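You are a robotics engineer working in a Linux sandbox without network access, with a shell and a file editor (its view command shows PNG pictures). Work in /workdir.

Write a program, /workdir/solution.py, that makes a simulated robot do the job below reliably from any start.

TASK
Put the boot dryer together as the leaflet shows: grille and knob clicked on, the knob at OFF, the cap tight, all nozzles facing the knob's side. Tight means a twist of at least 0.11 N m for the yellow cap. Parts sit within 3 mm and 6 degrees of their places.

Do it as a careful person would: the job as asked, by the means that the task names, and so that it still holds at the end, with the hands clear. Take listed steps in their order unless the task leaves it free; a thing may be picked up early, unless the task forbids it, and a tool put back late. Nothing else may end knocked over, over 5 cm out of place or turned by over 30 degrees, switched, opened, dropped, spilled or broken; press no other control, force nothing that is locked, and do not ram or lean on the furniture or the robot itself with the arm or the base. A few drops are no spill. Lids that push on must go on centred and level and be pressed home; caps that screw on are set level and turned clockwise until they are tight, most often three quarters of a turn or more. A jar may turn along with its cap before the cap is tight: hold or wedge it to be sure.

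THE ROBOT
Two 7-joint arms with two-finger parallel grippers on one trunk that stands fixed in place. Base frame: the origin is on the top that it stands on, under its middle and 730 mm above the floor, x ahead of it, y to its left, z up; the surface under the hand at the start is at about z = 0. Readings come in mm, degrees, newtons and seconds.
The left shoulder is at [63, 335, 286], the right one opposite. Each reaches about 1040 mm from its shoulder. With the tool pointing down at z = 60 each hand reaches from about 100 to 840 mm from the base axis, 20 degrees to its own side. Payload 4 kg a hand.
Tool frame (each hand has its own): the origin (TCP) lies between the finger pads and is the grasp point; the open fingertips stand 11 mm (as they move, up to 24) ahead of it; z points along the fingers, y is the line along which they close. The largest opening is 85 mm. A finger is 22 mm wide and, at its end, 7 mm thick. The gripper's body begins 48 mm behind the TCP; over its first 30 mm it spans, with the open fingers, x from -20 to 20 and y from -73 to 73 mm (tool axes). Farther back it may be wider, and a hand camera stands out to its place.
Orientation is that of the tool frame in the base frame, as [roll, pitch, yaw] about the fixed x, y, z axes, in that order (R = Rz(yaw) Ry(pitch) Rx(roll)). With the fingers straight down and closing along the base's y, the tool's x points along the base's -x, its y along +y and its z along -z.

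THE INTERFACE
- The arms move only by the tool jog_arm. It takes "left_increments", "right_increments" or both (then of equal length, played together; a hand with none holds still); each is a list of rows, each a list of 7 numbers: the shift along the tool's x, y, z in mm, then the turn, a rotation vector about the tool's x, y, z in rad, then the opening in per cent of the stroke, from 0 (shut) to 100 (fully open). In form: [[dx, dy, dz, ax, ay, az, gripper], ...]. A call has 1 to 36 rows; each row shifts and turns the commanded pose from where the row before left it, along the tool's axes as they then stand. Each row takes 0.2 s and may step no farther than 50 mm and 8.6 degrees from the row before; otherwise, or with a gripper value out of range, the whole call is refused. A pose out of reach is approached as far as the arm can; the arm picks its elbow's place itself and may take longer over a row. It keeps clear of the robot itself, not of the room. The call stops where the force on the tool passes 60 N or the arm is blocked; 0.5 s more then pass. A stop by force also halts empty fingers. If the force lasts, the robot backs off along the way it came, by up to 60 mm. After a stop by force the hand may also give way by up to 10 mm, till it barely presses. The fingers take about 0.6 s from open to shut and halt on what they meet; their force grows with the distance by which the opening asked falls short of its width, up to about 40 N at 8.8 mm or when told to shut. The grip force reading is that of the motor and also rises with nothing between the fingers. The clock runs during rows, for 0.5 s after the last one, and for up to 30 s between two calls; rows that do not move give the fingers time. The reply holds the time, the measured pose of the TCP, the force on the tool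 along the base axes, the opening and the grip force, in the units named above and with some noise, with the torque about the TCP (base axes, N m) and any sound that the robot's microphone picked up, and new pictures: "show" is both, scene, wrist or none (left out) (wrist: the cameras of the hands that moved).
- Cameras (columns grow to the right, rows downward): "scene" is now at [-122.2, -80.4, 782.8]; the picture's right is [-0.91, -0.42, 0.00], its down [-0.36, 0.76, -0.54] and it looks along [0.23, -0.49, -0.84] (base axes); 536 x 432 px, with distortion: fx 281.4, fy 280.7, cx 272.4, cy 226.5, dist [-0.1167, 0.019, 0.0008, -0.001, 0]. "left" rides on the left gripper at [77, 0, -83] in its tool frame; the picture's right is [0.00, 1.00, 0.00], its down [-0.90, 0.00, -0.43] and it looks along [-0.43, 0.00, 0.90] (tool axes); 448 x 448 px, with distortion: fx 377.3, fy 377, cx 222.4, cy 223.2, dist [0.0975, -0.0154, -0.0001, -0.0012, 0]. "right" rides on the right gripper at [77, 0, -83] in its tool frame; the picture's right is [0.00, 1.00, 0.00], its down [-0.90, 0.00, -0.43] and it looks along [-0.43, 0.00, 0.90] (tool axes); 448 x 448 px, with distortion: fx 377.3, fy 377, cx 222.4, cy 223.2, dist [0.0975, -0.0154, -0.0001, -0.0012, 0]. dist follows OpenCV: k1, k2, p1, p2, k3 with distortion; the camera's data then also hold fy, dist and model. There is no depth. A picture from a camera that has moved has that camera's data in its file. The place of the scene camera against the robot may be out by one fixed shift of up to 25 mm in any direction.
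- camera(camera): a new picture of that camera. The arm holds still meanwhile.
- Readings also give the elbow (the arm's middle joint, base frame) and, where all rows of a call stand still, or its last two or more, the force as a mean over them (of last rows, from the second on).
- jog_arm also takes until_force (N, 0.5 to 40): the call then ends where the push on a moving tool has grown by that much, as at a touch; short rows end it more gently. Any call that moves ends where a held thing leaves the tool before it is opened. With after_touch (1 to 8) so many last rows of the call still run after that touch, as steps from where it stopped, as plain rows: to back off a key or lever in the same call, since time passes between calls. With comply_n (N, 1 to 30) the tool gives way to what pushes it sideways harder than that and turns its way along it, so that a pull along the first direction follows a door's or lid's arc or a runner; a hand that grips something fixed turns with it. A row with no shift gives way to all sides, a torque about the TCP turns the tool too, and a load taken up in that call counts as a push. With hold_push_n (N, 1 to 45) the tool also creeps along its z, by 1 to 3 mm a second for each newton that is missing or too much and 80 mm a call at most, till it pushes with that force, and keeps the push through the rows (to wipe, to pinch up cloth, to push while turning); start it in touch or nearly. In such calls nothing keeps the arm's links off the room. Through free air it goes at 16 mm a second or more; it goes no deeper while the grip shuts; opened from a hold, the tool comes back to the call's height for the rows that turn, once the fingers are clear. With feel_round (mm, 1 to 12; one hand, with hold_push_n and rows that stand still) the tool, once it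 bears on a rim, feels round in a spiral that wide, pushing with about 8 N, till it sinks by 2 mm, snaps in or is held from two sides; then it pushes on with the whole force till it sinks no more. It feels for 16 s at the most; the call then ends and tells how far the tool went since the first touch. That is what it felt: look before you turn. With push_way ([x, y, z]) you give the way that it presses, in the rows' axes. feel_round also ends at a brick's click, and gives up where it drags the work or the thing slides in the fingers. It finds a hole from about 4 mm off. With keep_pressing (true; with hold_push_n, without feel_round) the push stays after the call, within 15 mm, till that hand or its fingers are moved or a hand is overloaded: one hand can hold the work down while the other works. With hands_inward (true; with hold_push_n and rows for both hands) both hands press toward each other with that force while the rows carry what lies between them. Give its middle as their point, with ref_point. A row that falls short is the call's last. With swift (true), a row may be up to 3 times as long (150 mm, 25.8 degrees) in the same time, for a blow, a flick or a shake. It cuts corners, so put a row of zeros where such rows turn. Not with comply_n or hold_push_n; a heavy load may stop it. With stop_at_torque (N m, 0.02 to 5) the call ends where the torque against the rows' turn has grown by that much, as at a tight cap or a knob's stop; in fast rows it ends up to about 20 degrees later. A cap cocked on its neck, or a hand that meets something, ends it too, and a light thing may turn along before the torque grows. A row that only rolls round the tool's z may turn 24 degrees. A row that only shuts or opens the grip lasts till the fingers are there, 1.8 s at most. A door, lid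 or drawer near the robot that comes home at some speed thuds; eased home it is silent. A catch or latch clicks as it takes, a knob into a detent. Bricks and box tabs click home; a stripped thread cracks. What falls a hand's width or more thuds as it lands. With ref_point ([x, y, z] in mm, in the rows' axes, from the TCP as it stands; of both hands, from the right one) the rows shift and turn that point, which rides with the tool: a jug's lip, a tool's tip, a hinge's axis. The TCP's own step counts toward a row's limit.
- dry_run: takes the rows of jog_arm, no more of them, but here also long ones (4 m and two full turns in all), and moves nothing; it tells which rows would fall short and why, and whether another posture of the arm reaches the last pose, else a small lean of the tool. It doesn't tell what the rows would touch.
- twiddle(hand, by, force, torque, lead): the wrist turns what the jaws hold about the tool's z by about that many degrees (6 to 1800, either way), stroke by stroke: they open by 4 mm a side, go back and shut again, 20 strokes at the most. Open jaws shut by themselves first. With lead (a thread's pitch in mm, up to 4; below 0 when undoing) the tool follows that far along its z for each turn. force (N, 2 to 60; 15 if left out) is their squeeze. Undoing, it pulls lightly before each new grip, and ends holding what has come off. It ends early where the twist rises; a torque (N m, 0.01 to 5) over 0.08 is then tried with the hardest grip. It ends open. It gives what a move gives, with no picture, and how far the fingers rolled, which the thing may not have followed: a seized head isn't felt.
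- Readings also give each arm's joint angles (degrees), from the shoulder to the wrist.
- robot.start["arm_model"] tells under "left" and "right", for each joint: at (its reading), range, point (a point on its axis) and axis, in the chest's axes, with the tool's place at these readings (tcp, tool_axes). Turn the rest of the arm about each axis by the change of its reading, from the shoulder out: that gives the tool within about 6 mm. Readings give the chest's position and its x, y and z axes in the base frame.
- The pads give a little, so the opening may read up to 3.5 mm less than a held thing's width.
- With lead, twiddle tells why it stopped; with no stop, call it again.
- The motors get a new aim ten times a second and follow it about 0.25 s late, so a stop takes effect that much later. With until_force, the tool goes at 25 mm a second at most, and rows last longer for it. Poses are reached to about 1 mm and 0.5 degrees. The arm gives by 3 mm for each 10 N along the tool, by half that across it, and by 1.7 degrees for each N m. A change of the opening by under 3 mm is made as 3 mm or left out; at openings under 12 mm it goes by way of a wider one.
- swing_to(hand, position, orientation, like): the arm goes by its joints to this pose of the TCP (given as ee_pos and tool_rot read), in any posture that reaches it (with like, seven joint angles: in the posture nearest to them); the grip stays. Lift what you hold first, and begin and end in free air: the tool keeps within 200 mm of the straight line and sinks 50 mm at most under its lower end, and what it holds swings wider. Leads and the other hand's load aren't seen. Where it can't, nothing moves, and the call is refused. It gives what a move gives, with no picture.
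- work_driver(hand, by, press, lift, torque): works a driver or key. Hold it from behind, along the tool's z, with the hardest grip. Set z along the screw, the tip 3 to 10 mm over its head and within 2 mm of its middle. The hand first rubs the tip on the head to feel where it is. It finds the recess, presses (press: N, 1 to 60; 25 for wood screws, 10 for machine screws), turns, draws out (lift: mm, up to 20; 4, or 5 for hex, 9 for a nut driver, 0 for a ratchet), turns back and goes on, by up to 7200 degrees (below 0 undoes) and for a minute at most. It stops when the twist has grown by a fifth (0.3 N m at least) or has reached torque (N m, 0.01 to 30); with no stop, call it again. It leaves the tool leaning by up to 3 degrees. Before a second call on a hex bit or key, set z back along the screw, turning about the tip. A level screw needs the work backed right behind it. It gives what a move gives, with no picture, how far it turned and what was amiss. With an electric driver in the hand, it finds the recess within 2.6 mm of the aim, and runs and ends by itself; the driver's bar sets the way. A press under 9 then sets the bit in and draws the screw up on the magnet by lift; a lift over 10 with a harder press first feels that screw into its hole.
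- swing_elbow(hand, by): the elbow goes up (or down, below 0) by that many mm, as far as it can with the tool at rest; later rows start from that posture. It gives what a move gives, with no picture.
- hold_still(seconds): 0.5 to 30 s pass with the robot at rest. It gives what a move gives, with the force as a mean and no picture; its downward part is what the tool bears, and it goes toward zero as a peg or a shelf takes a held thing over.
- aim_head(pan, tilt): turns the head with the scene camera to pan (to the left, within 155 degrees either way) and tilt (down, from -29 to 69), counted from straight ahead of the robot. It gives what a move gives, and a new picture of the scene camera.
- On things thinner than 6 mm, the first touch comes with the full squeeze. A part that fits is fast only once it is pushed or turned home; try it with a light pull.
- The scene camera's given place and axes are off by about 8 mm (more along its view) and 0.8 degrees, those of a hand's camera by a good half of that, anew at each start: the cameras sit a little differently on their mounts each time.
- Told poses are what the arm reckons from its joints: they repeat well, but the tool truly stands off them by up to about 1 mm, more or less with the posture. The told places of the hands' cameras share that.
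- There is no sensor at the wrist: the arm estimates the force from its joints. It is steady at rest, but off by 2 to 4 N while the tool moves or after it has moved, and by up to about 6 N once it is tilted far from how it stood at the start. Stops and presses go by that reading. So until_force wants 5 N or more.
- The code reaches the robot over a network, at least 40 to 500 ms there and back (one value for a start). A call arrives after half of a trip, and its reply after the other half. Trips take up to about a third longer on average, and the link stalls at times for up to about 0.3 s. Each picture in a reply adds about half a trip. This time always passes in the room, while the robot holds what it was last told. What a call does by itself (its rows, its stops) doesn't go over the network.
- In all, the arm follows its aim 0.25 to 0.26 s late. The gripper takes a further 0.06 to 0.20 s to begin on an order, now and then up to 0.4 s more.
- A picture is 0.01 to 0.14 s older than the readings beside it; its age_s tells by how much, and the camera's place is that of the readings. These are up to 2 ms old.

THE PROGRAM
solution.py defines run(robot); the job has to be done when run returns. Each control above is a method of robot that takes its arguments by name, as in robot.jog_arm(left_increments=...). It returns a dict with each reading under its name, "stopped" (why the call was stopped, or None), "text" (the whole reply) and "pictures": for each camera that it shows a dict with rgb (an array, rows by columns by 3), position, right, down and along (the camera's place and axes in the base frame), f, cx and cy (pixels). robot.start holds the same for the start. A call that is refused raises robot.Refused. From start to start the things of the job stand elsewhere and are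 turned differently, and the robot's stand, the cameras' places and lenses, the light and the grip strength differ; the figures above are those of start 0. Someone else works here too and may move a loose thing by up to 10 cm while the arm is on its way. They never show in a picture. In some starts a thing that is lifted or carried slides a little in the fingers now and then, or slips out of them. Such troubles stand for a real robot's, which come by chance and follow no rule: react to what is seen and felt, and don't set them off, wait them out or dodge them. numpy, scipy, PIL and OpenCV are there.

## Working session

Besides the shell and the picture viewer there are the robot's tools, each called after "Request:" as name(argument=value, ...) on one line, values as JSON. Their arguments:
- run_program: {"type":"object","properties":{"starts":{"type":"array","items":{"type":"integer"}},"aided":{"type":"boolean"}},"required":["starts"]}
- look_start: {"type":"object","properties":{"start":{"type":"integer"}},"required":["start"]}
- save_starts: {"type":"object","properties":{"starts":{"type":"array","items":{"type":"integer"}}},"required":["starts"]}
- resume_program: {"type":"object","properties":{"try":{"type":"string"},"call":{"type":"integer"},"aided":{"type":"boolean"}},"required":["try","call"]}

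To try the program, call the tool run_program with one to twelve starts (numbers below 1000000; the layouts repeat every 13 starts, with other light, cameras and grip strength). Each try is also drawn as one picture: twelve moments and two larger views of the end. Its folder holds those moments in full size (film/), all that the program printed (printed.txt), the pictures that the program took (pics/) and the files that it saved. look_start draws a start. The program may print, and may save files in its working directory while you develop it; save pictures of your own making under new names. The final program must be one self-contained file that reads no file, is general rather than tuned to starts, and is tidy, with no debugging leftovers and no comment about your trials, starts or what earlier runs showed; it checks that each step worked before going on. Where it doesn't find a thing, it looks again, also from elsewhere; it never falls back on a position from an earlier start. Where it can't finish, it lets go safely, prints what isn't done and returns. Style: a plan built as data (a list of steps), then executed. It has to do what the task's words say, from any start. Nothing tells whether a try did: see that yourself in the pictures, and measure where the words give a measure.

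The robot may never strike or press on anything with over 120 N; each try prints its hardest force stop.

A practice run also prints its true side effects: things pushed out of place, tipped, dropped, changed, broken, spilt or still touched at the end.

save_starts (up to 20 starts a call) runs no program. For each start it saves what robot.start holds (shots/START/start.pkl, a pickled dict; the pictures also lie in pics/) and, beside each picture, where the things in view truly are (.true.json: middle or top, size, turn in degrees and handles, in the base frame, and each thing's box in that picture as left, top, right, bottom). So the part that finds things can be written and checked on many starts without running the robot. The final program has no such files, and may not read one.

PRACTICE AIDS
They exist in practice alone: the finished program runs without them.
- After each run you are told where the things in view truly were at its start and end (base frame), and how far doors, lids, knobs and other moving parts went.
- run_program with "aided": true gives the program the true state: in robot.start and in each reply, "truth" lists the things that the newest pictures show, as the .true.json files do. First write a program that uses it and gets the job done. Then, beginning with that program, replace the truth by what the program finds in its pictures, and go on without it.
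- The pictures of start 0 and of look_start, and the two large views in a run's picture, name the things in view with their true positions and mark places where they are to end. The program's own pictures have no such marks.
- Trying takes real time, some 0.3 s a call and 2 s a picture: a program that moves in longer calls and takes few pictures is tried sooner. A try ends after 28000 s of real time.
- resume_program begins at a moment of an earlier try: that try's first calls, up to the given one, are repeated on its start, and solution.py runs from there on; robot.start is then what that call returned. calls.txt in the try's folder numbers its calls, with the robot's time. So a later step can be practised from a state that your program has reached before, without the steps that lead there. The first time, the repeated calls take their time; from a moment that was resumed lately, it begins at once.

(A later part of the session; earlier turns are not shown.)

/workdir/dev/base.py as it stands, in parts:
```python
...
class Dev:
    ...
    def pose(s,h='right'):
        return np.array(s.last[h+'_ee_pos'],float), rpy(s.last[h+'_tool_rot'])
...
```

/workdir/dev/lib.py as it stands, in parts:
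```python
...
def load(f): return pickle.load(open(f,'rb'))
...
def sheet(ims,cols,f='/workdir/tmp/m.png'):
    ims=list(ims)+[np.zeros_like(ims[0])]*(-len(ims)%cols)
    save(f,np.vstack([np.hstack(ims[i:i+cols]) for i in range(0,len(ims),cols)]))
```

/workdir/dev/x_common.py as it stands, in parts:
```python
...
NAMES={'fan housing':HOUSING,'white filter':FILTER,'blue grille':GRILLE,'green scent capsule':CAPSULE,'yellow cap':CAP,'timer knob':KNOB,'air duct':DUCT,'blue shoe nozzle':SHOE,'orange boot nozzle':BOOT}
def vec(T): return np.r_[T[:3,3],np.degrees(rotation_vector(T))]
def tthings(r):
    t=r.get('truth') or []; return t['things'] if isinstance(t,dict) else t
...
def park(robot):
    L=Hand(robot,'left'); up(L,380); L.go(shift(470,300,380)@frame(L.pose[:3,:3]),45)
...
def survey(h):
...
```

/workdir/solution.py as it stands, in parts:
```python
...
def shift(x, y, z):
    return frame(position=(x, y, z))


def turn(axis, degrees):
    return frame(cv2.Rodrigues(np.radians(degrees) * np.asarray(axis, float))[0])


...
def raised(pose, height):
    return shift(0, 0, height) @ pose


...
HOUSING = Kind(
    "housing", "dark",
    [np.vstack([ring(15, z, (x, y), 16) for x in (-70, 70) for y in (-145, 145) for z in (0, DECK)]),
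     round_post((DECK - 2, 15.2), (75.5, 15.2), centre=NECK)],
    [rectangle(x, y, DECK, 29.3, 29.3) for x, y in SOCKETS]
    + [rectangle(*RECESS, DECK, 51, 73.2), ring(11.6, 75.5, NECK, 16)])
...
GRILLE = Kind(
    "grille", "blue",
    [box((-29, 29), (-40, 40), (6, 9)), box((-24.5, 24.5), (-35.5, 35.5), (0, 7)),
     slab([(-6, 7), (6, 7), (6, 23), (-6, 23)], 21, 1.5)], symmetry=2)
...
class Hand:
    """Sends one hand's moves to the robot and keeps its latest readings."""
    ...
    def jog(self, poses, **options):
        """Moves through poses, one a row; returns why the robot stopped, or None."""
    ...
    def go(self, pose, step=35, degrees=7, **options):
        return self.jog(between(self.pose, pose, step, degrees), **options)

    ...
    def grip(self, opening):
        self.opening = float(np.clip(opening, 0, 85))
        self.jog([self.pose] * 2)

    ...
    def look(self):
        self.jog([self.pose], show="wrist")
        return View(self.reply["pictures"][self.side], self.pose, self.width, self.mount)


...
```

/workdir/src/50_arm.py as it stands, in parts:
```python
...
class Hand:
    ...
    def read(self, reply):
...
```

```bash
cd /workdir && cat dev/lib.py dev/rec.py dev/x_common.py dev/x1.py dev/mont.py dev/crop.py
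```

```text
import glob,pickle,sys,os
_src=''.join(open(f).read() for f in sorted(glob.glob('/workdir/src/*.py')))
open('/workdir/tmp/_all.py','w').write(_src)
exec(compile(_src,'/workdir/tmp/_all.py','exec'))
np.set_printoptions(precision=2,suppress=True,linewidth=200)
def load(f): return pickle.load(open(f,'rb'))
def tool_of(r,h='right'): return frame(Rotation.from_euler('xyz',r[h+'_tool_rot'],degrees=True).as_matrix(),r[h+'_ee_pos'])
def view_of(r,mount=np.eye(4)): return View(r['pictures']['right'],tool_of(r),r['right_gripper_width'],mount)
def vec(T): return np.r_[T[:3,3],np.degrees(rotation_vector(T))]
def save(f,im): cv2.imwrite(f,np.ascontiguousarray(im[...,::-1]))
def draw(v,items,sc=1,obst=()):
    im=cv2.resize(v.rgb,None,fx=sc,fy=sc,interpolation=cv2.INTER_CUBIC)
    for shape,pose in items:
        pts,_,miss,st=v.match(shape,pose,2,obst)
        for p,m,s in zip(v.project(pts) if len(pts) else [],miss,st):
            q=(p+.5)*sc-.5; cv2.circle(im,(int(round(q[0])),int(round(q[1]))),1,(0,255,0) if abs(m)<1 and s>.5 else (255,0,0),-1)
    return im
def sheet(ims,cols,f='/workdir/tmp/m.png'):
    ims=list(ims)+[np.zeros_like(ims[0])]*(-len(ims)%cols)
    save(f,np.vstack([np.hstack(ims[i:i+cols]) for i in range(0,len(ims),cols)]))


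# ---- development wrapper (not part of the final program)
_plain_run = run
class _Rec:
    def __init__(s, robot):
        s._r=robot; s.start=robot.start; s.Refused=robot.Refused; s.log=[]
    def __getattr__(s, name):
        f=getattr(s._r,name)
        def g(**kw):
            try: r=f(**kw)
            except s.Refused as e:
                s.log.append((name,kw,str(e))); print('   #%d REFUSED'%len(s.log),name,e); raise
            s.log.append((name,kw,r))
            if r.get('stopped') or r.get('sound') or name in('twiddle',):
                extra=[l for l in r['text'].split('\n') if not l.startswith(('left_','right_','right joints allow','chest','head','time','pictures','truth'))]
                print('   #%d t=%.0f'%(len(s.log),r.get('time',0)),name,' | '.join(extra)[:260])
            return r
        return g
def run(robot):
    import pickle,time
    rec=_Rec(robot); t=time.process_time()
    try: _plain_run(rec)
    finally:
        pickle.dump((robot.start,rec.log),open('rec.pkl','wb'))
        print('calls',len(rec.log),'cpu %.0f'%(time.process_time()-t))

np.set_printoptions(precision=1,suppress=True,linewidth=200)
NAMES={'fan housing':HOUSING,'white filter':FILTER,'blue grille':GRILLE,'green scent capsule':CAPSULE,'yellow cap':CAP,'timer knob':KNOB,'air duct':DUCT,'blue shoe nozzle':SHOE,'orange boot nozzle':BOOT}
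def vec(T): return np.r_[T[:3,3],np.degrees(rotation_vector(T))]
def tthings(r):
    t=r.get('truth') or []; return t['things'] if isinstance(t,dict) else t
def tpose(t):
    k=NAMES[t['name']]; c=t['centre']
    return shift(c[0],c[1],t['foot_top_z'][0])@turn(Z,t['yaw']-90)@shift(-23*(k is BOOT),0,0)
def sw(h,T):
    q=h.arm.posture(T)
    if q is None: print('NO IK',vec(T)); q=h.angles
    h.swing(T,q)
def up(h,z):
    if h.pose[2,3]<z-1: h.go(raised(h.pose,z-h.pose[2,3]))
def park(robot):
    L=Hand(robot,'left'); up(L,380); L.go(shift(470,300,380)@frame(L.pose[:3,:3]),45)
def aim(t,dist,yaw=0,tilt=-20):
    T=pointing_down((0,0,0),yaw,tilt); return shift(*(np.array(t)-apply(T,np.array([77-.431*dist,0,-83+.902*dist]))))@T
def survey(h):
    seen={};V=[]
    up(h,340)
    for y in(-930,-720,-510,-300,-100):
        sw(h,pointing_down((280,y,345),0,-20)); V.append(h.look())
        for t in tthings(h.reply):
            if t['name'] in NAMES: seen[(t['name'],*t['centre'])]=(NAMES[t['name']],tpose(t))
    H=[p for k,p in seen.values() if k is HOUSING][0]
    C=[V[1],V[2]]
    c=apply(H,np.array([0,0,DECK]))
    for yaw,tilt,d in((-100,-10,330),(40,-20,330),(-20,15,240)):
        sw(h,aim(c,d,yaw,tilt)); C.append(h.look())
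    H,h.mount=calibrate(C,H,np.eye(4)); H,h.mount=calibrate(C,H,h.mount)
    print('housing',vec(H),'mount',vec(h.mount)*[1,1,1,10,10,10],support(HOUSING.shape,H,C))
    return H,list(seen.values())
def run(robot):
    park(robot); h=Hand(robot,'right'); H,seen=survey(h)
    def tell(tag): print(tag,'z %.1f'%h.pose[2,3],'w',h.width,'F',h.force,'T',h.reply['right_wrist_torque'],h.reply.get('sound'))
    def truth(name,v=None):
        print('   truth',[(t['centre'],t['yaw'],t['tilt'],t['foot_top_z']) for t in tthings(h.reply) if NAMES.get(t['name']) is name and abs(t['centre'][1]-H[1,3])<170])
    def pick(kind,G,w,P=None):
        if P is None: P=[p for k,p in seen if k is kind][0]
        T=P@G; up(h,220); sw(h,raised(T,max(90,220-T[2,3]))); h.go(raised(T,100)); v=h.look()
        c=[tpose(t) for t in tthings(h.reply) if NAMES.get(t['name']) is kind]; P2=min(c,key=lambda p:norm(p[:3,3]-P[:3,3]))
        if norm(P2[:3,3]-P[:3,3])>3: print('MOVED',vec(P),vec(P2)); return pick(kind,G,w,P2)
        P2=fit(kind.shape,P,[v],(3,3,0,0,0,3*(kind.symmetry>0))); print(kind.name,vec(P),vec(P2),support(kind.shape,P2,[v]))
        T=P2@G; h.grip(w); h.go(raised(T,25)); h.settle(T); h.grip(0); tell('gripped'); h.look(); G=inv(P2)@h.pose
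        h.go(raised(h.pose,30),5); up(h,220); return G
    def over(T,d):
        sw(h,raised(T,max(220-T[2,3],d))); h.go(raised(T,d)); h.settle(raised(T,d)); h.look(); print('goal z %.1f'%T[2,3])
    def leave(kind,w):
        h.grip(w); h.go(raised(h.pose,100)); h.look(); truth(kind)
    G=pick(FILTER,pointing_down((0,0,30),-90),70); T=H@shift(*RECESS,DECK)@G
    over(T,20); h.go(raised(T,-20),2,until_force=6); tell('touch'); leave(FILTER,60)
    G=pick(GRILLE,pointing_down((0,0,35),-90),35); T=H@shift(*RECESS,DECK)@G
    over(T,15); h.go(raised(T,-20),1.5,until_force=6); tell('touch')
    for i in range(7):
        h.go(raised(h.pose,-1.5*(i+1)),1.5,until_force=40); tell('push')
        if h.force[2]>32: break
    h.go(raised(h.pose,3),1.5); tell('back'); h.go(raised(h.pose,2),1); tell('pull')
    leave(GRILLE,35)
    G=pick(CAPSULE,pointing_down((0,0,50),0)if 0 else inv(frame([p for k,p in seen if k is CAPSULE][0][:3,:3]))@pointing_down((0,0,52),0),50); G=frame(pointing_down((0,0,0))[:3,:3],(0,0,52)); T=H@shift(*NECK,76)@G
    over(T,15); h.go(raised(T,-50),2,until_force=6); tell('touch'); leave(CAPSULE,50)
    G=pick(CAP,inv(frame([p for k,p in seen if k is CAP][0][:3,:3]))@pointing_down((0,0,30),0),70); G=pointing_down((0,0,30),60); T=H@shift(*NECK,76)@G
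    over(T,20); h.go(raised(T,-20),1.5,until_force=6); tell('touch')
    for i in range(10):
        s=h.jog([h.pose@turn(Z,a) for a in(6,12,18,24)],hold_push_n=6,stop_at_torque=0.15); tell('turn %d'%(24*(i+1)))
        if s: break
    h.call('twiddle',hand='right',by=720,torque=0.16,lead=3); tell('twiddled')
    leave(CAP,70)
    G=pick(KNOB,pointing_down((0,0,28),-50),65); T=H@shift(*SHAFT,76)@G
    over(T,15); h.go(raised(T,-20),1,until_force=6); tell('touch')
    for i in range(7):
        h.go(raised(h.pose,-1.5*(i+1)),1.5,until_force=40); tell('push')
        if h.force[2]>32: break
    leave(KNOB,65)
    D=sorted([p for k,p in seen if k is DUCT],key=lambda p:-p[1,3])
    G=pick(DUCT,pointing_down((0,0,86),0),58,D[0]); T=H@shift(*SOCKETS[1],DECK-SPIGOT)@G
    over(T,40); h.go(raised(T,-8),2,until_force=6); tell('touch'); h.go(raised(h.pose,-8),2,until_force=20); tell('push');leave(DUCT,58)
    S=sorted([p for k,p in seen if k is SHOE],key=lambda p:p[1,3])
    G=pick(SHOE,pointing_down((8,0,88),0,28),58,S[0]); T=H@shift(*SOCKETS[1],DECK-SPIGOT+DUCT_RISE)@G
    up(h,290);over(T,90); h.settle(raised(T,35));h.look(); h.go(raised(T,-8),2,until_force=6); tell('touch'); h.go(raised(h.pose,-8),2,until_force=20); tell('push');leave(SHOE,58)
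import sys
from PIL import Image
# usage: mont.py out cols scale files...
out,cols,sc=sys.argv[1],int(sys.argv[2]),float(sys.argv[3])
ims=[Image.open(f).convert('RGB') for f in sys.argv[4:]]
w=int(max(i.width for i in ims)*sc);h=int(max(i.height for i in ims)*sc)
W=Image.new('RGB',(w*cols,h*((len(ims)+cols-1)//cols)))
for k,i in enumerate(ims): W.paste(i.resize((int(i.width*sc),int(i.height*sc)),Image.LANCZOS),((k%cols)*w,(k//cols)*h))
W.save(out)
import sys
from PIL import Image
# usage: crop.py out cols size file:x:y:half ...
out,cols,sz=sys.argv[1],int(sys.argv[2]),int(sys.argv[3])
it=sys.argv[4:]
W=Image.new('RGB',(sz*cols,sz*((len(it)+cols-1)//cols)))
for k,a in enumerate(it):
    f,*r=a.split(':'); x,y,h=map(int,r) if r else (224,224,224)
    W.paste(Image.open(f).convert('RGB').crop((x-h,y-h,x+h,y+h)).resize((sz,sz),Image.BICUBIC),((k%cols)*sz,(k//cols)*sz))
W.save(out)
```

```bash
cd /workdir && cut -c1-330 runs/010_start1/printed.txt | head -120; ls runs/010_start1; cat runs/010_start1/calls.txt | cut -c1-150 | sed -n 50,80p
```

```text
housing [ 211.9 -504.7    0.5   -0.    -0.    -3.2] mount [-3.3  1.7  5.8  2.2  0.7  0.7] (np.float64(0.823165027169376), 1697)
filter [ 336. -796.    0.    0.    0.  -16.] [ 336.1 -794.4   -0.    -0.     0.   -15.9] (np.float64(0.9208184861968983), 54)
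gripped z 30.2 w 46.7 F [-0.7 -0.3 -1.2] T [-0.06, -0.13, -0.04] None
goal z 94.7
   #36 t=94 jog_arm right joints allow a turn about the tool's z of: [210.0, -290.0] | stopped in row 18 (right hand): the force on the tool changed by as much as was asked; the commanded pose now lies on the row's line, as far along as the tool got
touch z 86.7 w 46.7 F [ 0.2 -0.8  0.8] T [-0.12, 0.07, -0.01] None
   truth [([245.0, -597.0, 51.0], 87.0, 0, [43.0, 58.0])]
grille [ 385. -686.    0.    0.    0.  -16.] [ 384.7 -687.    -0.     0.    -0.   -16. ] (np.float64(0.6392005068237095), 96)
gripped z 35.1 w 12.2 F [ 0.1 -0.1 -1.8] T [-0.12, 0.03, -0.08] None
goal z 99.6
   #59 t=129 jog_arm right joints allow a turn about the tool's z of: [210.0, -290.0] | stopped in row 13 (right hand): the force on the tool changed by as much as was asked; the commanded pose now lies on the row's line, as far along as the tool got
touch z 100.2 w 12.2 F [-0.1  0.6  0. ] T [-0.24, 0.03, 0.02] None
push z 100.1 w 12.2 F [-0.4  0.5  1.9] T [-0.18, -0.03, 0.09] None
push z 100.1 w 12.2 F [-0.5  1.3  9.2] T [-0.12, -0.08, 0.01] None
push z 100.1 w 12.2 F [-2.   3.5 21.4] T [-0.03, 0.01, 0.15] None
push z 100.0 w 12.2 F [-3.4  6.1 35.8] T [-0.09, 0.17, 0.08] None
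back z 99.9 w 12.2 F [-2.8  5.1 28.8] T [-0.15, 0.14, 0.16] None
pull z 99.9 w 12.2 F [-2.1  4.3 24. ] T [-0.15, 0.09, 0.12] None
   truth [([244.0, -596.0, 77.0], 87.0, 0, [65.0, 88.0])]
capsule [ 420. -315.    0.    0.    0.   26.] [ 419.  -314.3    0.     0.    -0.    26. ] (np.float64(0.8187168087997808), 40)
gripped z 52.3 w 21.8 F [ 0.9 -1.   0.7] T [-0.04, 0.24, -0.01] None
goal z 128.5
   #88 t=176 jog_arm right joints allow a turn about the tool's z of: [310.0, -240.0] | stopped in row 24 (right hand): the force on the tool changed by as much as was asked; the commanded pose now lies on the row's line, as far along as the tool got
touch z 100.2 w 21.8 F [-0.3  0.   1.5] T [-0.01, -0.02, 0.16] None
   truth [([251.0, -492.0, 64.0], 114.0, 0, [43.0, 85.0])]
cap [ 275. -136.    0.    0.    0.  -10.] [ 274.4 -135.     0.    -0.    -0.   -10. ] (np.float64(0.8708441302779074), 44)
gripped z 29.6 w 38.4 F [ 0.  -0.9 -0.2] T [0.03, 0.06, 0.01] None
goal z 106.5
   #111 t=220 jog_arm right joints allow a turn about the tool's z of: [360.0, -180.0] | stopped in row 16 (right hand): the force on the tool changed by as much as was asked; the commanded pose now lies on the row's line, as far along as the tool got
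touch z 105.4 w 38.4 F [-1.8  0.2  0.9] T [-0.05, -0.12, 0.13] None
turn 24 z 100.9 w 38.4 F [-2.4 -1.6  0.2] T [-0.19, -0.04, 0.04] None
turn 48 z 100.7 w 38.4 F [-2.1 -0.8  7.8] T [0.05, -0.17, -0.03] None
   #114 t=225 jog_arm right joints allow a turn about the tool's z of: [310.0, -240.0] | stopped in row 4 (right hand): the torque grew by the amount asked; the commanded pose is now the measured one
turn 72 z 100.5 w 38.4 F [-0.5 -1.2  1. ] T [0.03, -0.02, 0.13] None
   #115 t=281 twiddle fingers rolled: 661.0 | strokes: 6 | stopped: the twist at the wrist rose to the torque asked for
twiddled z 94.4 w 57.3 F [ 0.8 -1.  -0.6] T [0.16, 0.25, 0.0] None
   truth [([252.0, -492.0, 78.0], 120.0, 0, [66.0, 91.0])]
knob [ 353. -100.    0.    0.    0.   39.] [352.  -99.7   0.   -0.    0.   37.6] (np.float64(0.8979585133926298), 50)
gripped z 28.3 w 33.6 F [-1.5  1.1 -0.6] T [0.03, -0.16, 0.07] None
goal z 104.8
   #138 t=323 jog_arm right joints allow a turn about the tool's z of: [150.0, -320.0] | stopped in row 18 (right hand): the force on the tool changed by as much as was asked; the commanded pose now lies on the row's line, as far along as the tool got
touch z 104.0 w 33.6 F [-0.1 -1.7 -0.9] T [0.11, -0.04, 0.09] None
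push z 104.0 w 33.6 F [-0.6 -1.8  2.3] T [0.15, -0.05, 0.08] None
push z 104.0 w 33.6 F [-2.9 -0.8 12.3] T [0.25, -0.05, 0.07] None
push z 103.2 w 33.6 F [-5.6 -0.7 26.5] T [-0.1, 0.02, 0.19] None
push z 93.2 w 33.3 F [-0.4  1.4 13.4] T [-0.2, -0.25, 0.06] None
push z 90.7 w 33.3 F [-4.   2.8 28.2] T [0.01, 0.14, 0.12] None
push z 88.4 w 33.3 F [-7.4  2.8 35.1] T [0.21, -0.02, 0.06] None
   truth [([256.0, -402.0, 75.0], 82.0, 0, [66.0, 84.0])]
duct [ 217. -731.    6.    0.    0.    5.] [ 216.6 -730.3    6.    -0.    -0.     5. ] (np.float64(0.8520828202897782), 96)
gripped z 92.1 w 34.9 F [ 0.8 -2.   0.1] T [0.05, 0.02, -0.01] None
goal z 128.6
   #167 t=375 jog_arm right joints allow a turn about the tool's z of: [340.0, -220.0] | stopped in row 22 (right hand): the force on the tool changed by as much as was asked; the commanded pose now lies on the row's line, as far along as the tool got
touch z 131.0 w 34.9 F [ 1.  -1.  -0.4] T [-0.04, -0.03, 0.12] None
   #168 t=377 jog_arm right joints allow a turn about the tool's z of: [340.0, -220.0] | stopped in row 4 (right hand): the force on the tool changed by as much as was asked; the commanded pose now lies on the row's line, as far along as the tool got
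push z 131.0 w 34.9 F [ 0.5 -2.   0.9] T [0.1, -0.02, 0.1] None
   truth [([165.0, -547.0, 90.0], 86.0, 0, [45.0, 135.0])]
shoe nozzle [ 165. -159.    6.    0.    0.   19.] [ 164.8 -159.8    6.     0.    -0.    22.6] (np.float64(0.433628666129526), 57)
gripped z 94.0 w 33.6 F [-0.3 -1.6  0.5] T [0.22, -0.08, 0.06] None
goal z 198.5
   #194 t=422 jog_arm right joints allow a turn about the tool's z of: [320.0, -210.0] | stopped in row 18 (right hand): the force on the tool changed by as much as was asked; the commanded pose now lies on the row's line, as far along as the tool got
touch z 202.9 w 33.6 F [ 1.  -1.7 -0.8] T [0.19, 0.01, -0.03] None
   #195 t=424 jog_arm right joints allow a turn about the tool's z of: [320.0, -210.0] | stopped in row 4 (right hand): the force on the tool changed by as much as was asked; the commanded pose now lies on the row's line, as far along as the tool got
push z 202.9 w 33.6 F [-0.6 -0.6  0.5] T [0.13, -0.27, 0.03] None
   truth [([165.0, -547.0, 168.0], 87.0, 0, [115.0, 221.0])]
calls 198 cpu 3
calls.txt
film
film.png
pics
printed.txt
rec.pkl
solution.py
50 112.8 s jog_arm
51 115.0 s jog_arm
52 116.9 s jog_arm
53 119.2 s swing_to
54 120.7 s jog_arm
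55 121.9 s jog_arm
56 123.1 s jog_arm
57 124.2 s jog_arm
58 125.3 s jog_arm
59 128.8 s jog_arm
60 129.7 s jog_arm
61 130.9 s jog_arm
62 132.3 s jog_arm
63 133.9 s jog_arm
64 135.1 s jog_arm
65 136.3 s jog_arm
66 138.4 s jog_arm
67 139.8 s jog_arm
68 140.8 s jog_arm
69 142.0 s jog_arm
70 145.5 s swing_to
71 146.7 s jog_arm
72 147.7 s jog_arm
73 149.2 s jog_arm
74 150.5 s jog_arm
75 152.1 s jog_arm
76 153.3 s jog_arm
77 154.5 s jog_arm
78 156.1 s jog_arm
79 157.1 s jog_arm
80 159.3 s jog_arm
```

View /workdir/start0/pics/000_scene.png

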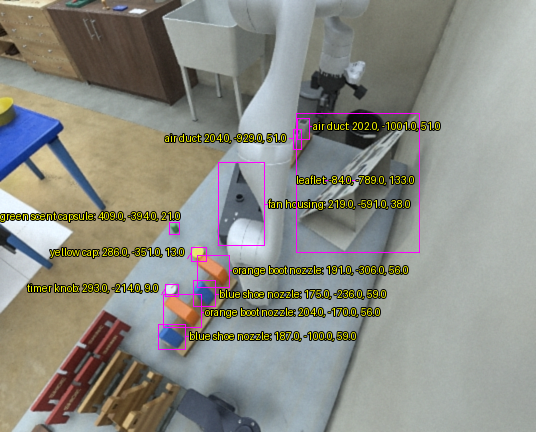

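```bash
cd /workdir && cat > tmp/a.py <<'E'
exec(open('/workdir/dev/lib.py').read())
st,log=load('runs/010_start1/rec.pkl')
idx=[i for i,(n,k,r) in enumerate(log) if isinstance(r,dict) and r.get('pictures')]
print([(i+1,np.round(log[i][2]['right_ee_pos']).tolist()) for i in idx])
print(log[58][2]['text'][:3000])
print(log[58][2].keys())
print(log[141][2]['text'][:1500])
sel=[i for i in idx if 25<i<70]
sheet([cv2.resize(log[i][2]['pictures']['right']['rgb'],None,fx=1,fy=1) for i in sel],3)
print(sel)
E
python3 tmp/a.py
```

```text
[(4, [280.0, -930.0, 345.0]), (6, [280.0, -720.0, 345.0]), (8, [280.0, -510.0, 345.0]), (10, [280.0, -300.0, 345.0]), (12, [280.0, -100.0, 345.0]), (14, [207.0, -531.0, 287.0]), (16, [203.0, -513.0, 288.0]), (18, [268.0, -526.0, 186.0]), (22, [336.0, -797.0, 131.0]), (29, [336.0, -794.0, 30.0]), (35, [245.0, -596.0, 115.0]), (39, [245.0, -596.0, 187.0]), (43, [385.0, -686.0, 135.0]), (50, [384.0, -687.0, 35.0]), (58, [244.0, -597.0, 114.0]), (68, [244.0, -597.0, 190.0]), (72, [419.0, -315.0, 152.0]), (79, [420.0, -314.0, 52.0]), (87, [251.0, -491.0, 144.0]), (91, [251.0, -491.0, 200.0]), (95, [275.0, -136.0, 130.0]), (102, [274.0, -135.0, 30.0]), (110, [251.0, -492.0, 127.0]), (118, [252.0, -492.0, 194.0]), (122, [353.0, -100.0, 128.0]), (129, [352.0, -100.0, 28.0]), (137, [255.0, -403.0, 119.0]), (147, [256.0, -403.0, 178.0]), (151, [217.0, -731.0, 193.0]), (158, [216.0, -730.0, 92.0]), (166, [164.0, -547.0, 169.0]), (171, [164.0, -546.0, 231.0]), (174, [172.0, -157.0, 194.0]), (180, [172.0, -156.0, 94.0]), (189, [173.0, -548.0, 289.0]), (193, [173.0, -547.0, 233.0]), (198, [172.0, -548.0, 302.0])]
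time: 128.8
left_ee_pos: [471.0, 299.1, 379.6]
left_tool_rot: [180.0, 0.0, 179.9]
left_ft_force: [-0.3, -1.7, 0.9]
left_wrist_torque: [0.08, 0.06, 0.14]
left_gripper_width: 85.1
left_grip_force: 0.0
left_joint angles: [1.4, 13.6, -3.6, 77.5, 0.8, 88.9, 175.2]
left_elbow: [159.0, 333.0, 695.1]
right_ee_pos: [244.1, -597.4, 100.2]
right_tool_rot: [179.9, -0.4, -93.1]
right_ft_force: [-0.1, 0.6, 0.0]
right_wrist_torque: [-0.24, 0.03, 0.02]
right_gripper_width: 12.2
right_grip_force: 37.0
right_joint angles: [-55.0, 21.9, 0.5, 126.1, 0.3, 31.8, -37.9]
right_elbow: [146.1, -462.0, 676.1]
right joints allow a turn about the tool's z of: [210.0, -290.0]
chest position: [0.0, 0.1, 285.7]
chest axes: [[1.0, 0.0, 0.0], [0.0, 1.0, 0.0], [0.0, 0.0, 1.0]]
head pan, tilt: [-39.6, 65.9]
stopped in row 13 (right hand): the force on the tool changed by as much as was asked; the commanded pose now lies on the row's line, as far along as the tool got
dict_keys(['stopped', 'text', 'time', 'left_ee_pos', 'left_tool_rot', 'left_ft_force', 'left_wrist_torque', 'left_gripper_width', 'left_grip_force', 'left_joint angles', 'left_elbow', 'right_ee_pos', 'right_tool_rot', 'right_ft_force', 'right_wrist_torque', 'right_gripper_width', 'right_grip_force', 'right_joint angles', 'right_elbow', "right joints allow a turn about the tool's z of", 'chest position', 'chest axes', 'head pan, tilt', 'stopped in row 13 (right hand)', 'truth', 'pictures'])
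time: 327.9
left_ee_pos: [471.0, 299.2, 379.6]
left_tool_rot: [180.0, 0.0, 179.9]
left_ft_force: [-1.0, -1.2, 0.8]
left_wrist_torque: [0.05, -0.02, 0.12]
left_gripper_width: 85.1
left_grip_force: 0.1
left_joint angles: [1.3, 13.6, -3.7, 77.5, 0.9, 89.0, 175.2]
left_elbow: [159.0, 333.1, 695.0]
right_ee_pos: [256.5, -402.4, 93.2]
right_tool_rot: [180.0, -0.6, -53.0]
right_ft_force: [-0.4, 1.4, 13.4]
right_wrist_torque: [-0.2, -0.25, 0.06]
right_gripper_width: 33.3
right_grip_force: 35.7
right_joint angles: [-65.6, 23.2, -57.6, 144.7, 44.2, 29.2, -82.9]
right_elbow: [119.0, -480.1, 674.9]
right joints allow a turn about the tool's z of: [110.0, -310.0]
chest position: [0.0, 0.1, 285.7]
chest axes: [[1.0, 0.0, 0.0001], [0.0, 1.0, -0.0002], [-0.0001, 0.0002, 1.0]]
head pan, tilt: [-39.6, 65.9]
[28, 34, 38, 42, 49, 57, 67]
```

View /workdir/tmp/m.png

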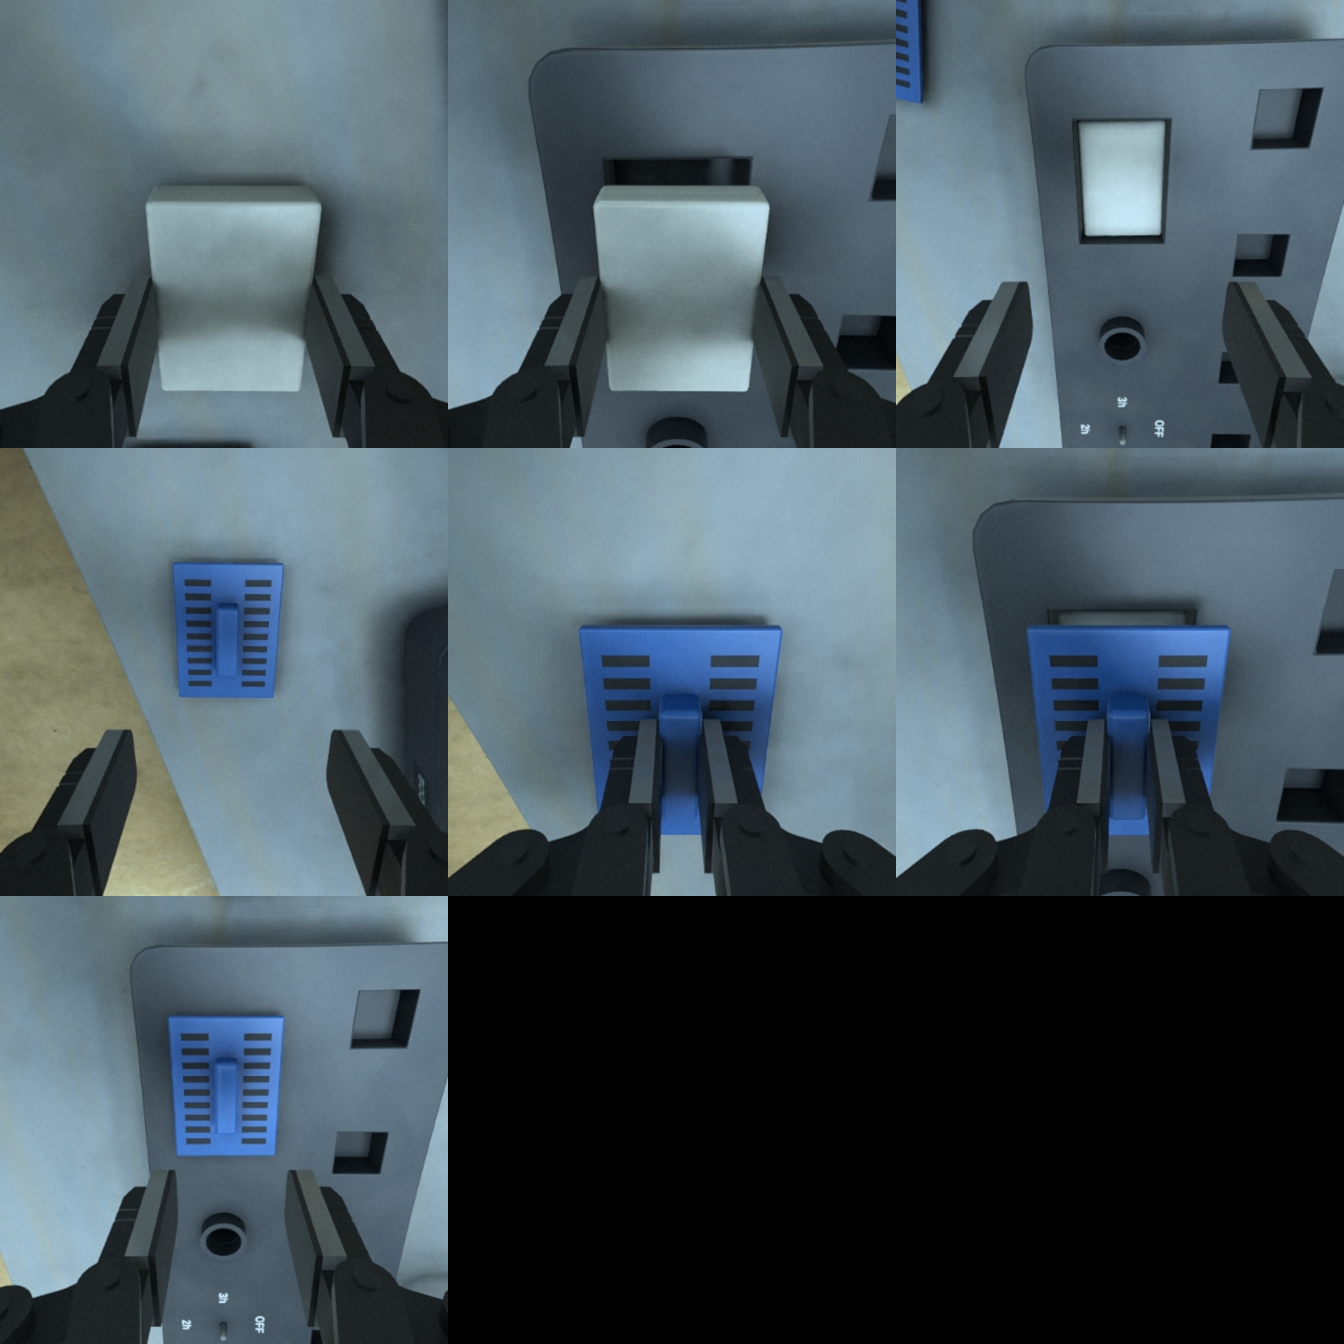

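```bash
cd /workdir && cat > dev/x2.py <<'E'
def run(robot):
    h=Hand(robot,'right'); h.opening=0
    def tell(tag): print(tag,vec(h.pose)[:3],'w',h.width,'F',h.force,'T',h.reply['right_wrist_torque'],[l for l in h.reply['text'].split('\n')[21:] if not l.startswith('truth')])
    def truth(name):
        print('   truth',[(t['centre'],t['yaw'],t['tilt'],t['foot_top_z']) for t in tthings(h.reply) if NAMES.get(t['name']) is name])
    tell('start')
    h.jog([h.pose]*3,hold_push_n=30,feel_round=3); tell('felt')
    h.jog([h.pose]*3); tell('still')
    h.look(); truth(GRILLE); truth(HOUSING)
    h.grip(35); h.go(raised(h.pose,100)); h.look(); truth(GRILLE); truth(HOUSING)
    h.go(h.pose@shift(-60,0,0)@turn(Y,-30)); h.look()
E
cat src/*.py dev/x_common.py dev/x2.py dev/rec.py > solution.py
```

```text
(no output)
```

Request:
resume_program(try="010_start1", call=59, aided=true)

```text
start 1: the program ran to its end; ended at 143 s after 8 calls; force stops 0; side effects: none; picture: runs/011_start1/film.png
truly, at the start (base frame, mm): fan housing middle [212.0, -505.0, 38.0], turned 87.0 degrees; air duct middle [230.0, -875.0, 51.0], turned 95.0 degrees; air duct middle [151.0, -882.0, 51.0], turned 95.0 degrees; air duct middle [224.0, -803.0, 51.0], turned 95.0 degrees; air duct middle [144.0, -810.0, 51.0], turned 95.0 degrees; air duct middle [217.0, -731.0, 51.0], turned 95.0 degrees; air duct middle [137.0, -738.0, 51.0], turned 95.0 degrees; orange boot nozzle middle [208.0, -216.0, 56.0], turned 109.0 degrees; blue shoe nozzle middle [165.0, -159.0, 59.0], turned 109.0 degrees; orange boot nozzle middle [164.0, -88.0, 56.0], turned 109.0 degrees; blue shoe nozzle middle [120.0, -31.0, 59.0], turned 109.0 degrees; green scent capsule middle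 [420.0, -315.0, 21.0], turned 116.0 degrees; blue grille middle [385.0, -686.0, 12.0], turned 74.0 degrees; yellow cap middle [275.0, -136.0, 13.0], turned 80.0 degrees; timer knob middle [353.0, -100.0, 9.0], turned 129.0 degrees; red side board middle [390.0, 170.0, 43.0], turned 90.0 degrees
truly, at the end (base frame, mm): fan housing middle [212.0, -506.0, 38.0], turned 87.0 degrees; air duct middle [230.0, -875.0, 51.0], turned 95.0 degrees; air duct middle [151.0, -882.0, 51.0], turned 95.0 degrees; air duct middle [144.0, -810.0, 51.0], turned 95.0 degrees; air duct middle [137.0, -738.0, 51.0], turned 95.0 degrees; orange boot nozzle middle [208.0, -216.0, 56.0], turned 109.0 degrees; blue shoe nozzle middle [165.0, -159.0, 59.0], turned 109.0 degrees; orange boot nozzle middle [164.0, -88.0, 56.0], turned 109.0 degrees; blue shoe nozzle middle [120.0, -31.0, 59.0], turned 109.0 degrees; green scent capsule middle [420.0, -315.0, 21.0], turned 116.0 degrees; blue grille middle [245.0, -597.0, 71.0], turned 87.0 degrees; yellow cap middle [275.0, -136.0, 13.0], turned 80.0 degrees; timer knob middle [353.0, -100.0, 9.0], turned 129.0 degrees; duct holder middle [184.0, -806.0, 13.0], turned 95.0 degrees; leaflet middle [-59.0, -711.0, 133.0], turned 90.0 degrees; red side board middle [390.0, 170.0, 43.0], turned 90.0 degrees
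start [ 244.1 -597.4  100. ] w 12.2 F [-0.1  0.6  0. ] T [-0.24, 0.03, 0.02] ["stopped in row 13 (right hand): the force on the tool changed by as much as was asked; the commanded pose now lies on the row's line, as far along as the tool got"]
   #1 t=133 jog_arm the right tool went since the first touch: [1.1, -1.1, -5.9] | heard: snap | stopped in row 3 (right hand): it sank and bears again, or is held from two sides; the commanded pose is now the measured one
felt [ 245.2 -598.6   94.1] w 12.2 F [-0.5  0.1  2.2] T [0.0, 0.01, 0.05] ['chest position: [0.0, 0.1, 285.7]', 'chest axes: [[1.0, 0.0, 0.0], [0.0, 1.0, 0.0], [0.0, 0.0, 1.0]]', 'head pan, tilt: [-39.6, 65.9]', 'heard: snap', 'stopped in row 3 (right hand): it sank and bears again, or is held from two sides; the commanded pose is now the measured one']
still [ 245.2 -598.6   94.1] w 12.2 F [-0.9 -0.4  1.5] T [0.02, 0.03, 0.04] ['chest axes: [[1.0, 0.0, 0.0], [0.0, 1.0, 0.0], [0.0, 0.0, 1.0]]', 'head pan, tilt: [-39.6, 65.9]']
   truth [([245.0, -597.0, 71.0], 87.0, 0, [59.0, 82.0])]
   truth [([212.0, -506.0, 38.0], 87.0, 0, [0.0, 76.0])]
   truth [([245.0, -597.0, 71.0], 87.0, 0, [59.0, 82.0])]
   truth [([212.0, -506.0, 38.0], 87.0, 0, [0.0, 76.0])]
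calls 8 cpu 0
```

```bash
cd /workdir
sed -i "s/r.get('sound')/r.get('heard')/" dev/rec.py
cat > tmp/a.py <<'E'
exec(open('/workdir/dev/lib.py').read())
for f in ['runs/010_start1/rec.pkl','runs/011_start1/rec.pkl']:
  st,log=load(f)
  for i,(n,k,r) in enumerate(log):
    if isinstance(r,dict) and 'heard' in r['text']: print(f,i+1,n,repr(r.get('heard')),r['right_ee_pos'],[x for x in r.keys() if not x.startswith(('left','right_'))])
st,log=load('runs/010_start1/rec.pkl')
idx=[i for i,(n,k,r) in enumerate(log) if isinstance(r,dict) and r.get('pictures')]
sel=[i for i in idx if 70<i<200]
sheet([cv2.resize(log[i][2]['pictures']['right']['rgb'],None,fx=.8,fy=.8,interpolation=cv2.INTER_AREA) for i in sel],5)
print(sel)
E
python3 tmp/a.py
```

```text
runs/010_start1/rec.pkl 143 jog_arm 'snap' [256.5, -402.0, 90.7] ['stopped', 'text', 'time', "right joints allow a turn about the tool's z of", 'chest position', 'chest axes', 'head pan, tilt', 'heard', 'truth', 'pictures']
runs/011_start1/rec.pkl 1 jog_arm 'snap' [245.2, -598.6, 94.1] ['stopped', 'text', 'time', "right joints allow a turn about the tool's z of", 'the right tool went since the first touch', 'chest position', 'chest axes', 'head pan, tilt', 'heard', 'stopped in row 3 (right hand)', 'truth', 'pictures']
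[71, 78, 86, 90, 94, 101, 109, 117, 121, 128, 136, 146, 150, 157, 165, 170, 173, 179, 188, 192, 197]
```

View /workdir/tmp/m.png

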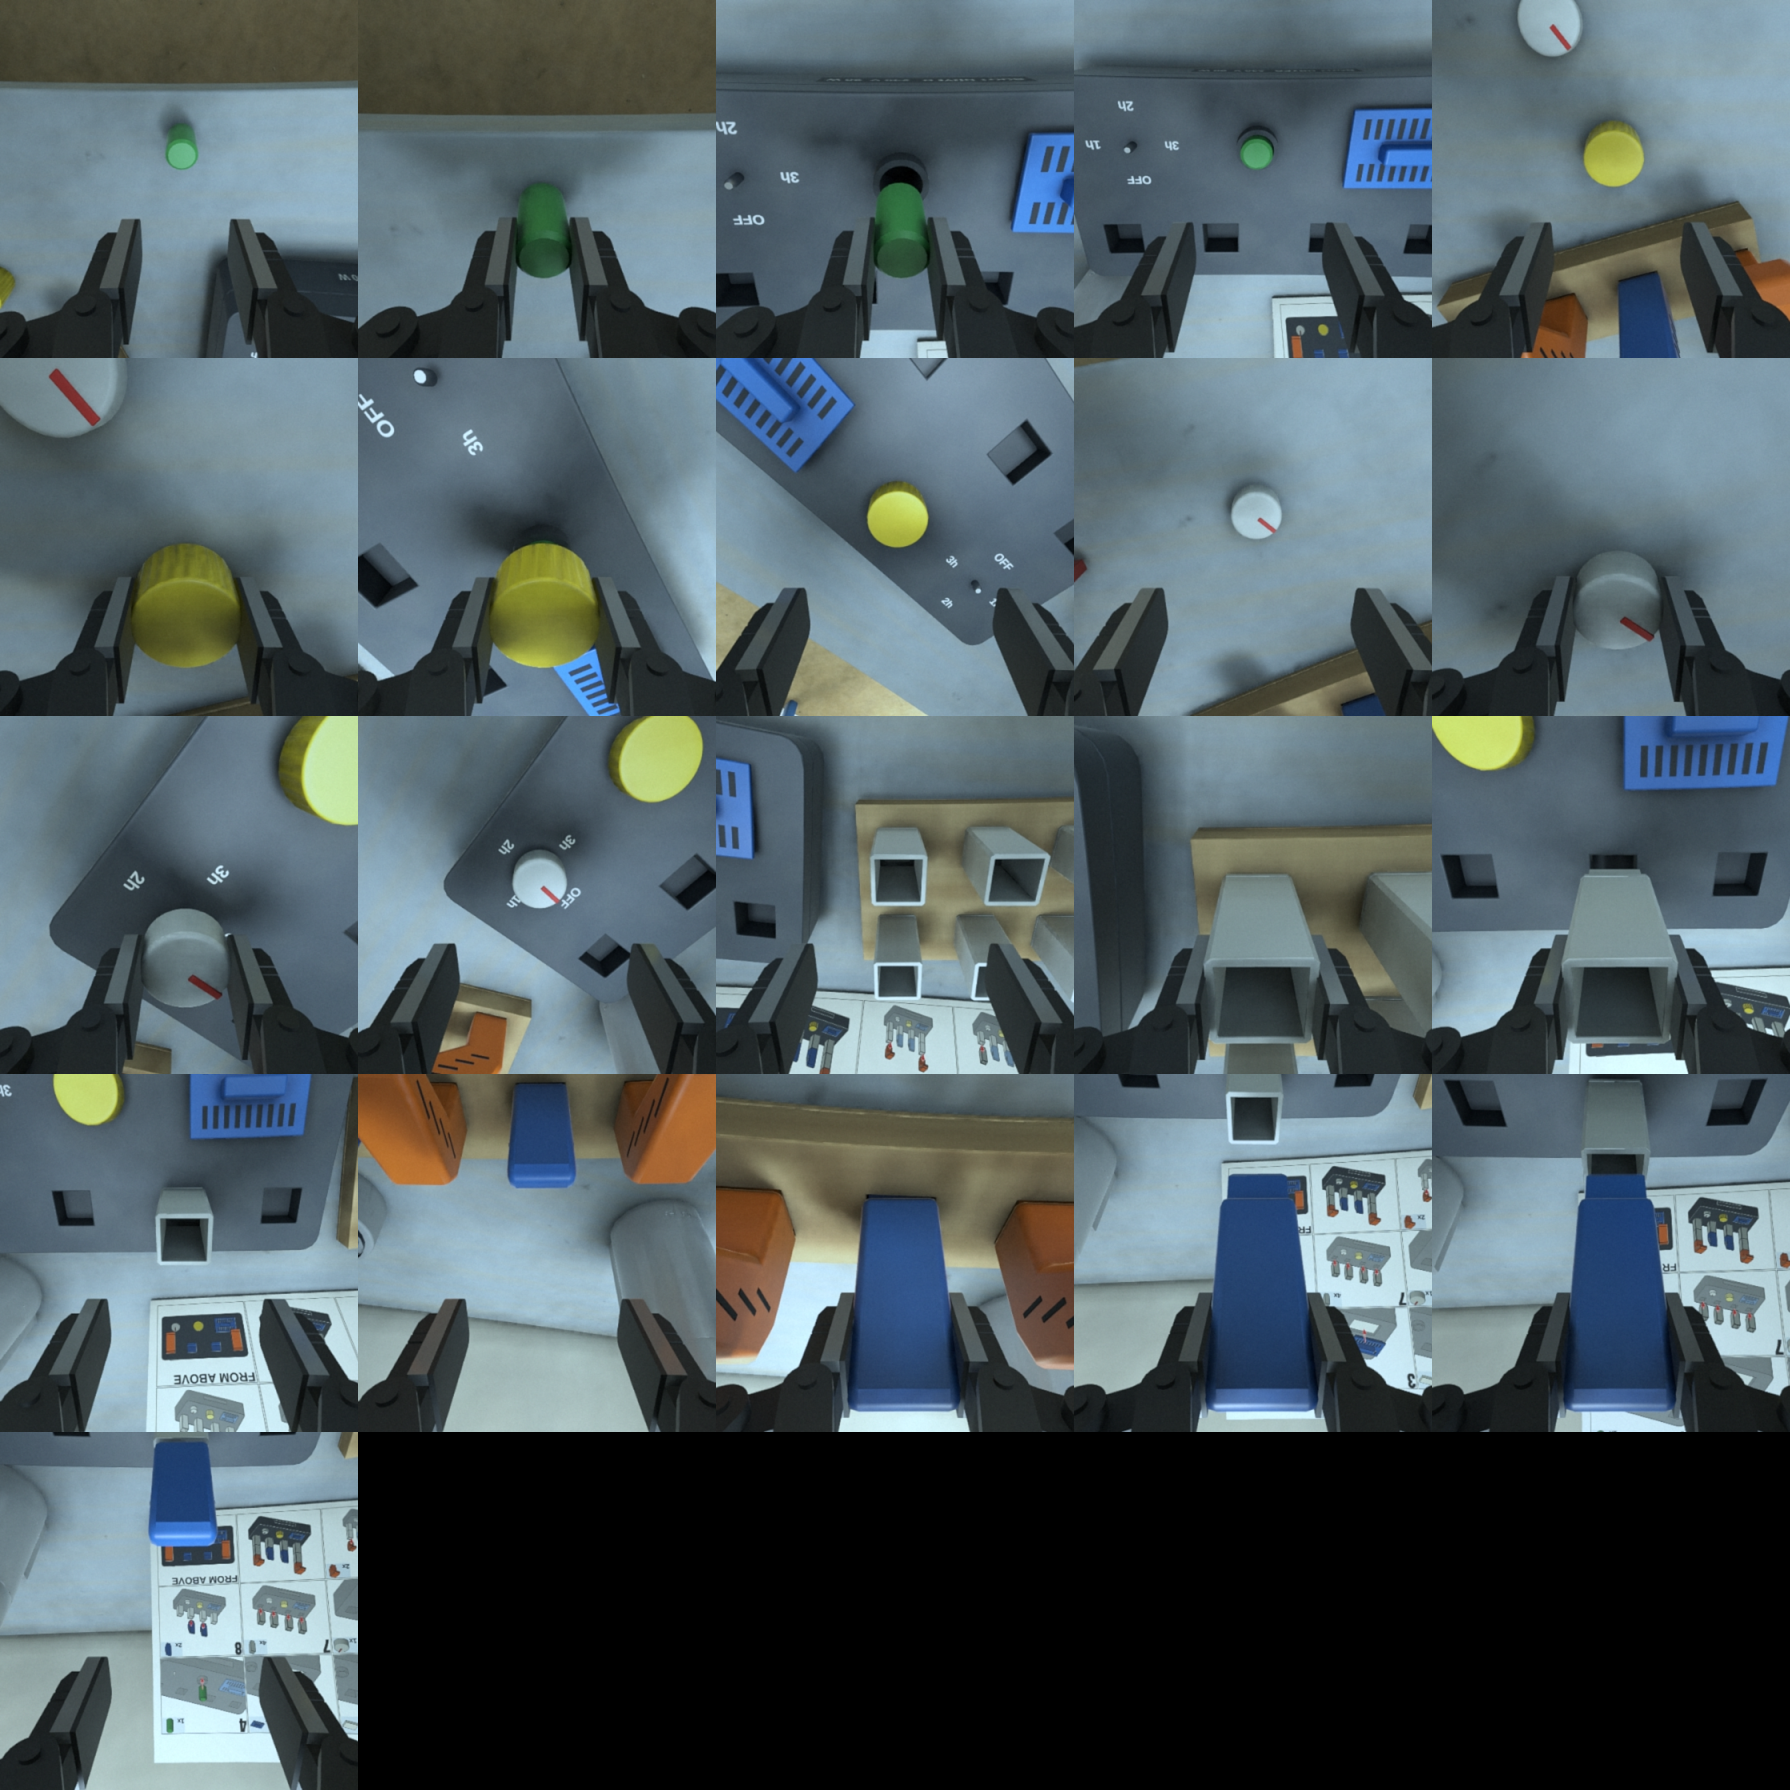

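```bash
cd /workdir && cat > dev/x3.py <<'E'
def run(robot):
    park(robot); h=Hand(robot,'right'); H,seen=survey(h)
    print(len(seen))
E
cat src/*.py dev/x_common.py dev/x3.py dev/rec.py > solution.py
```

```text
(no output)
```

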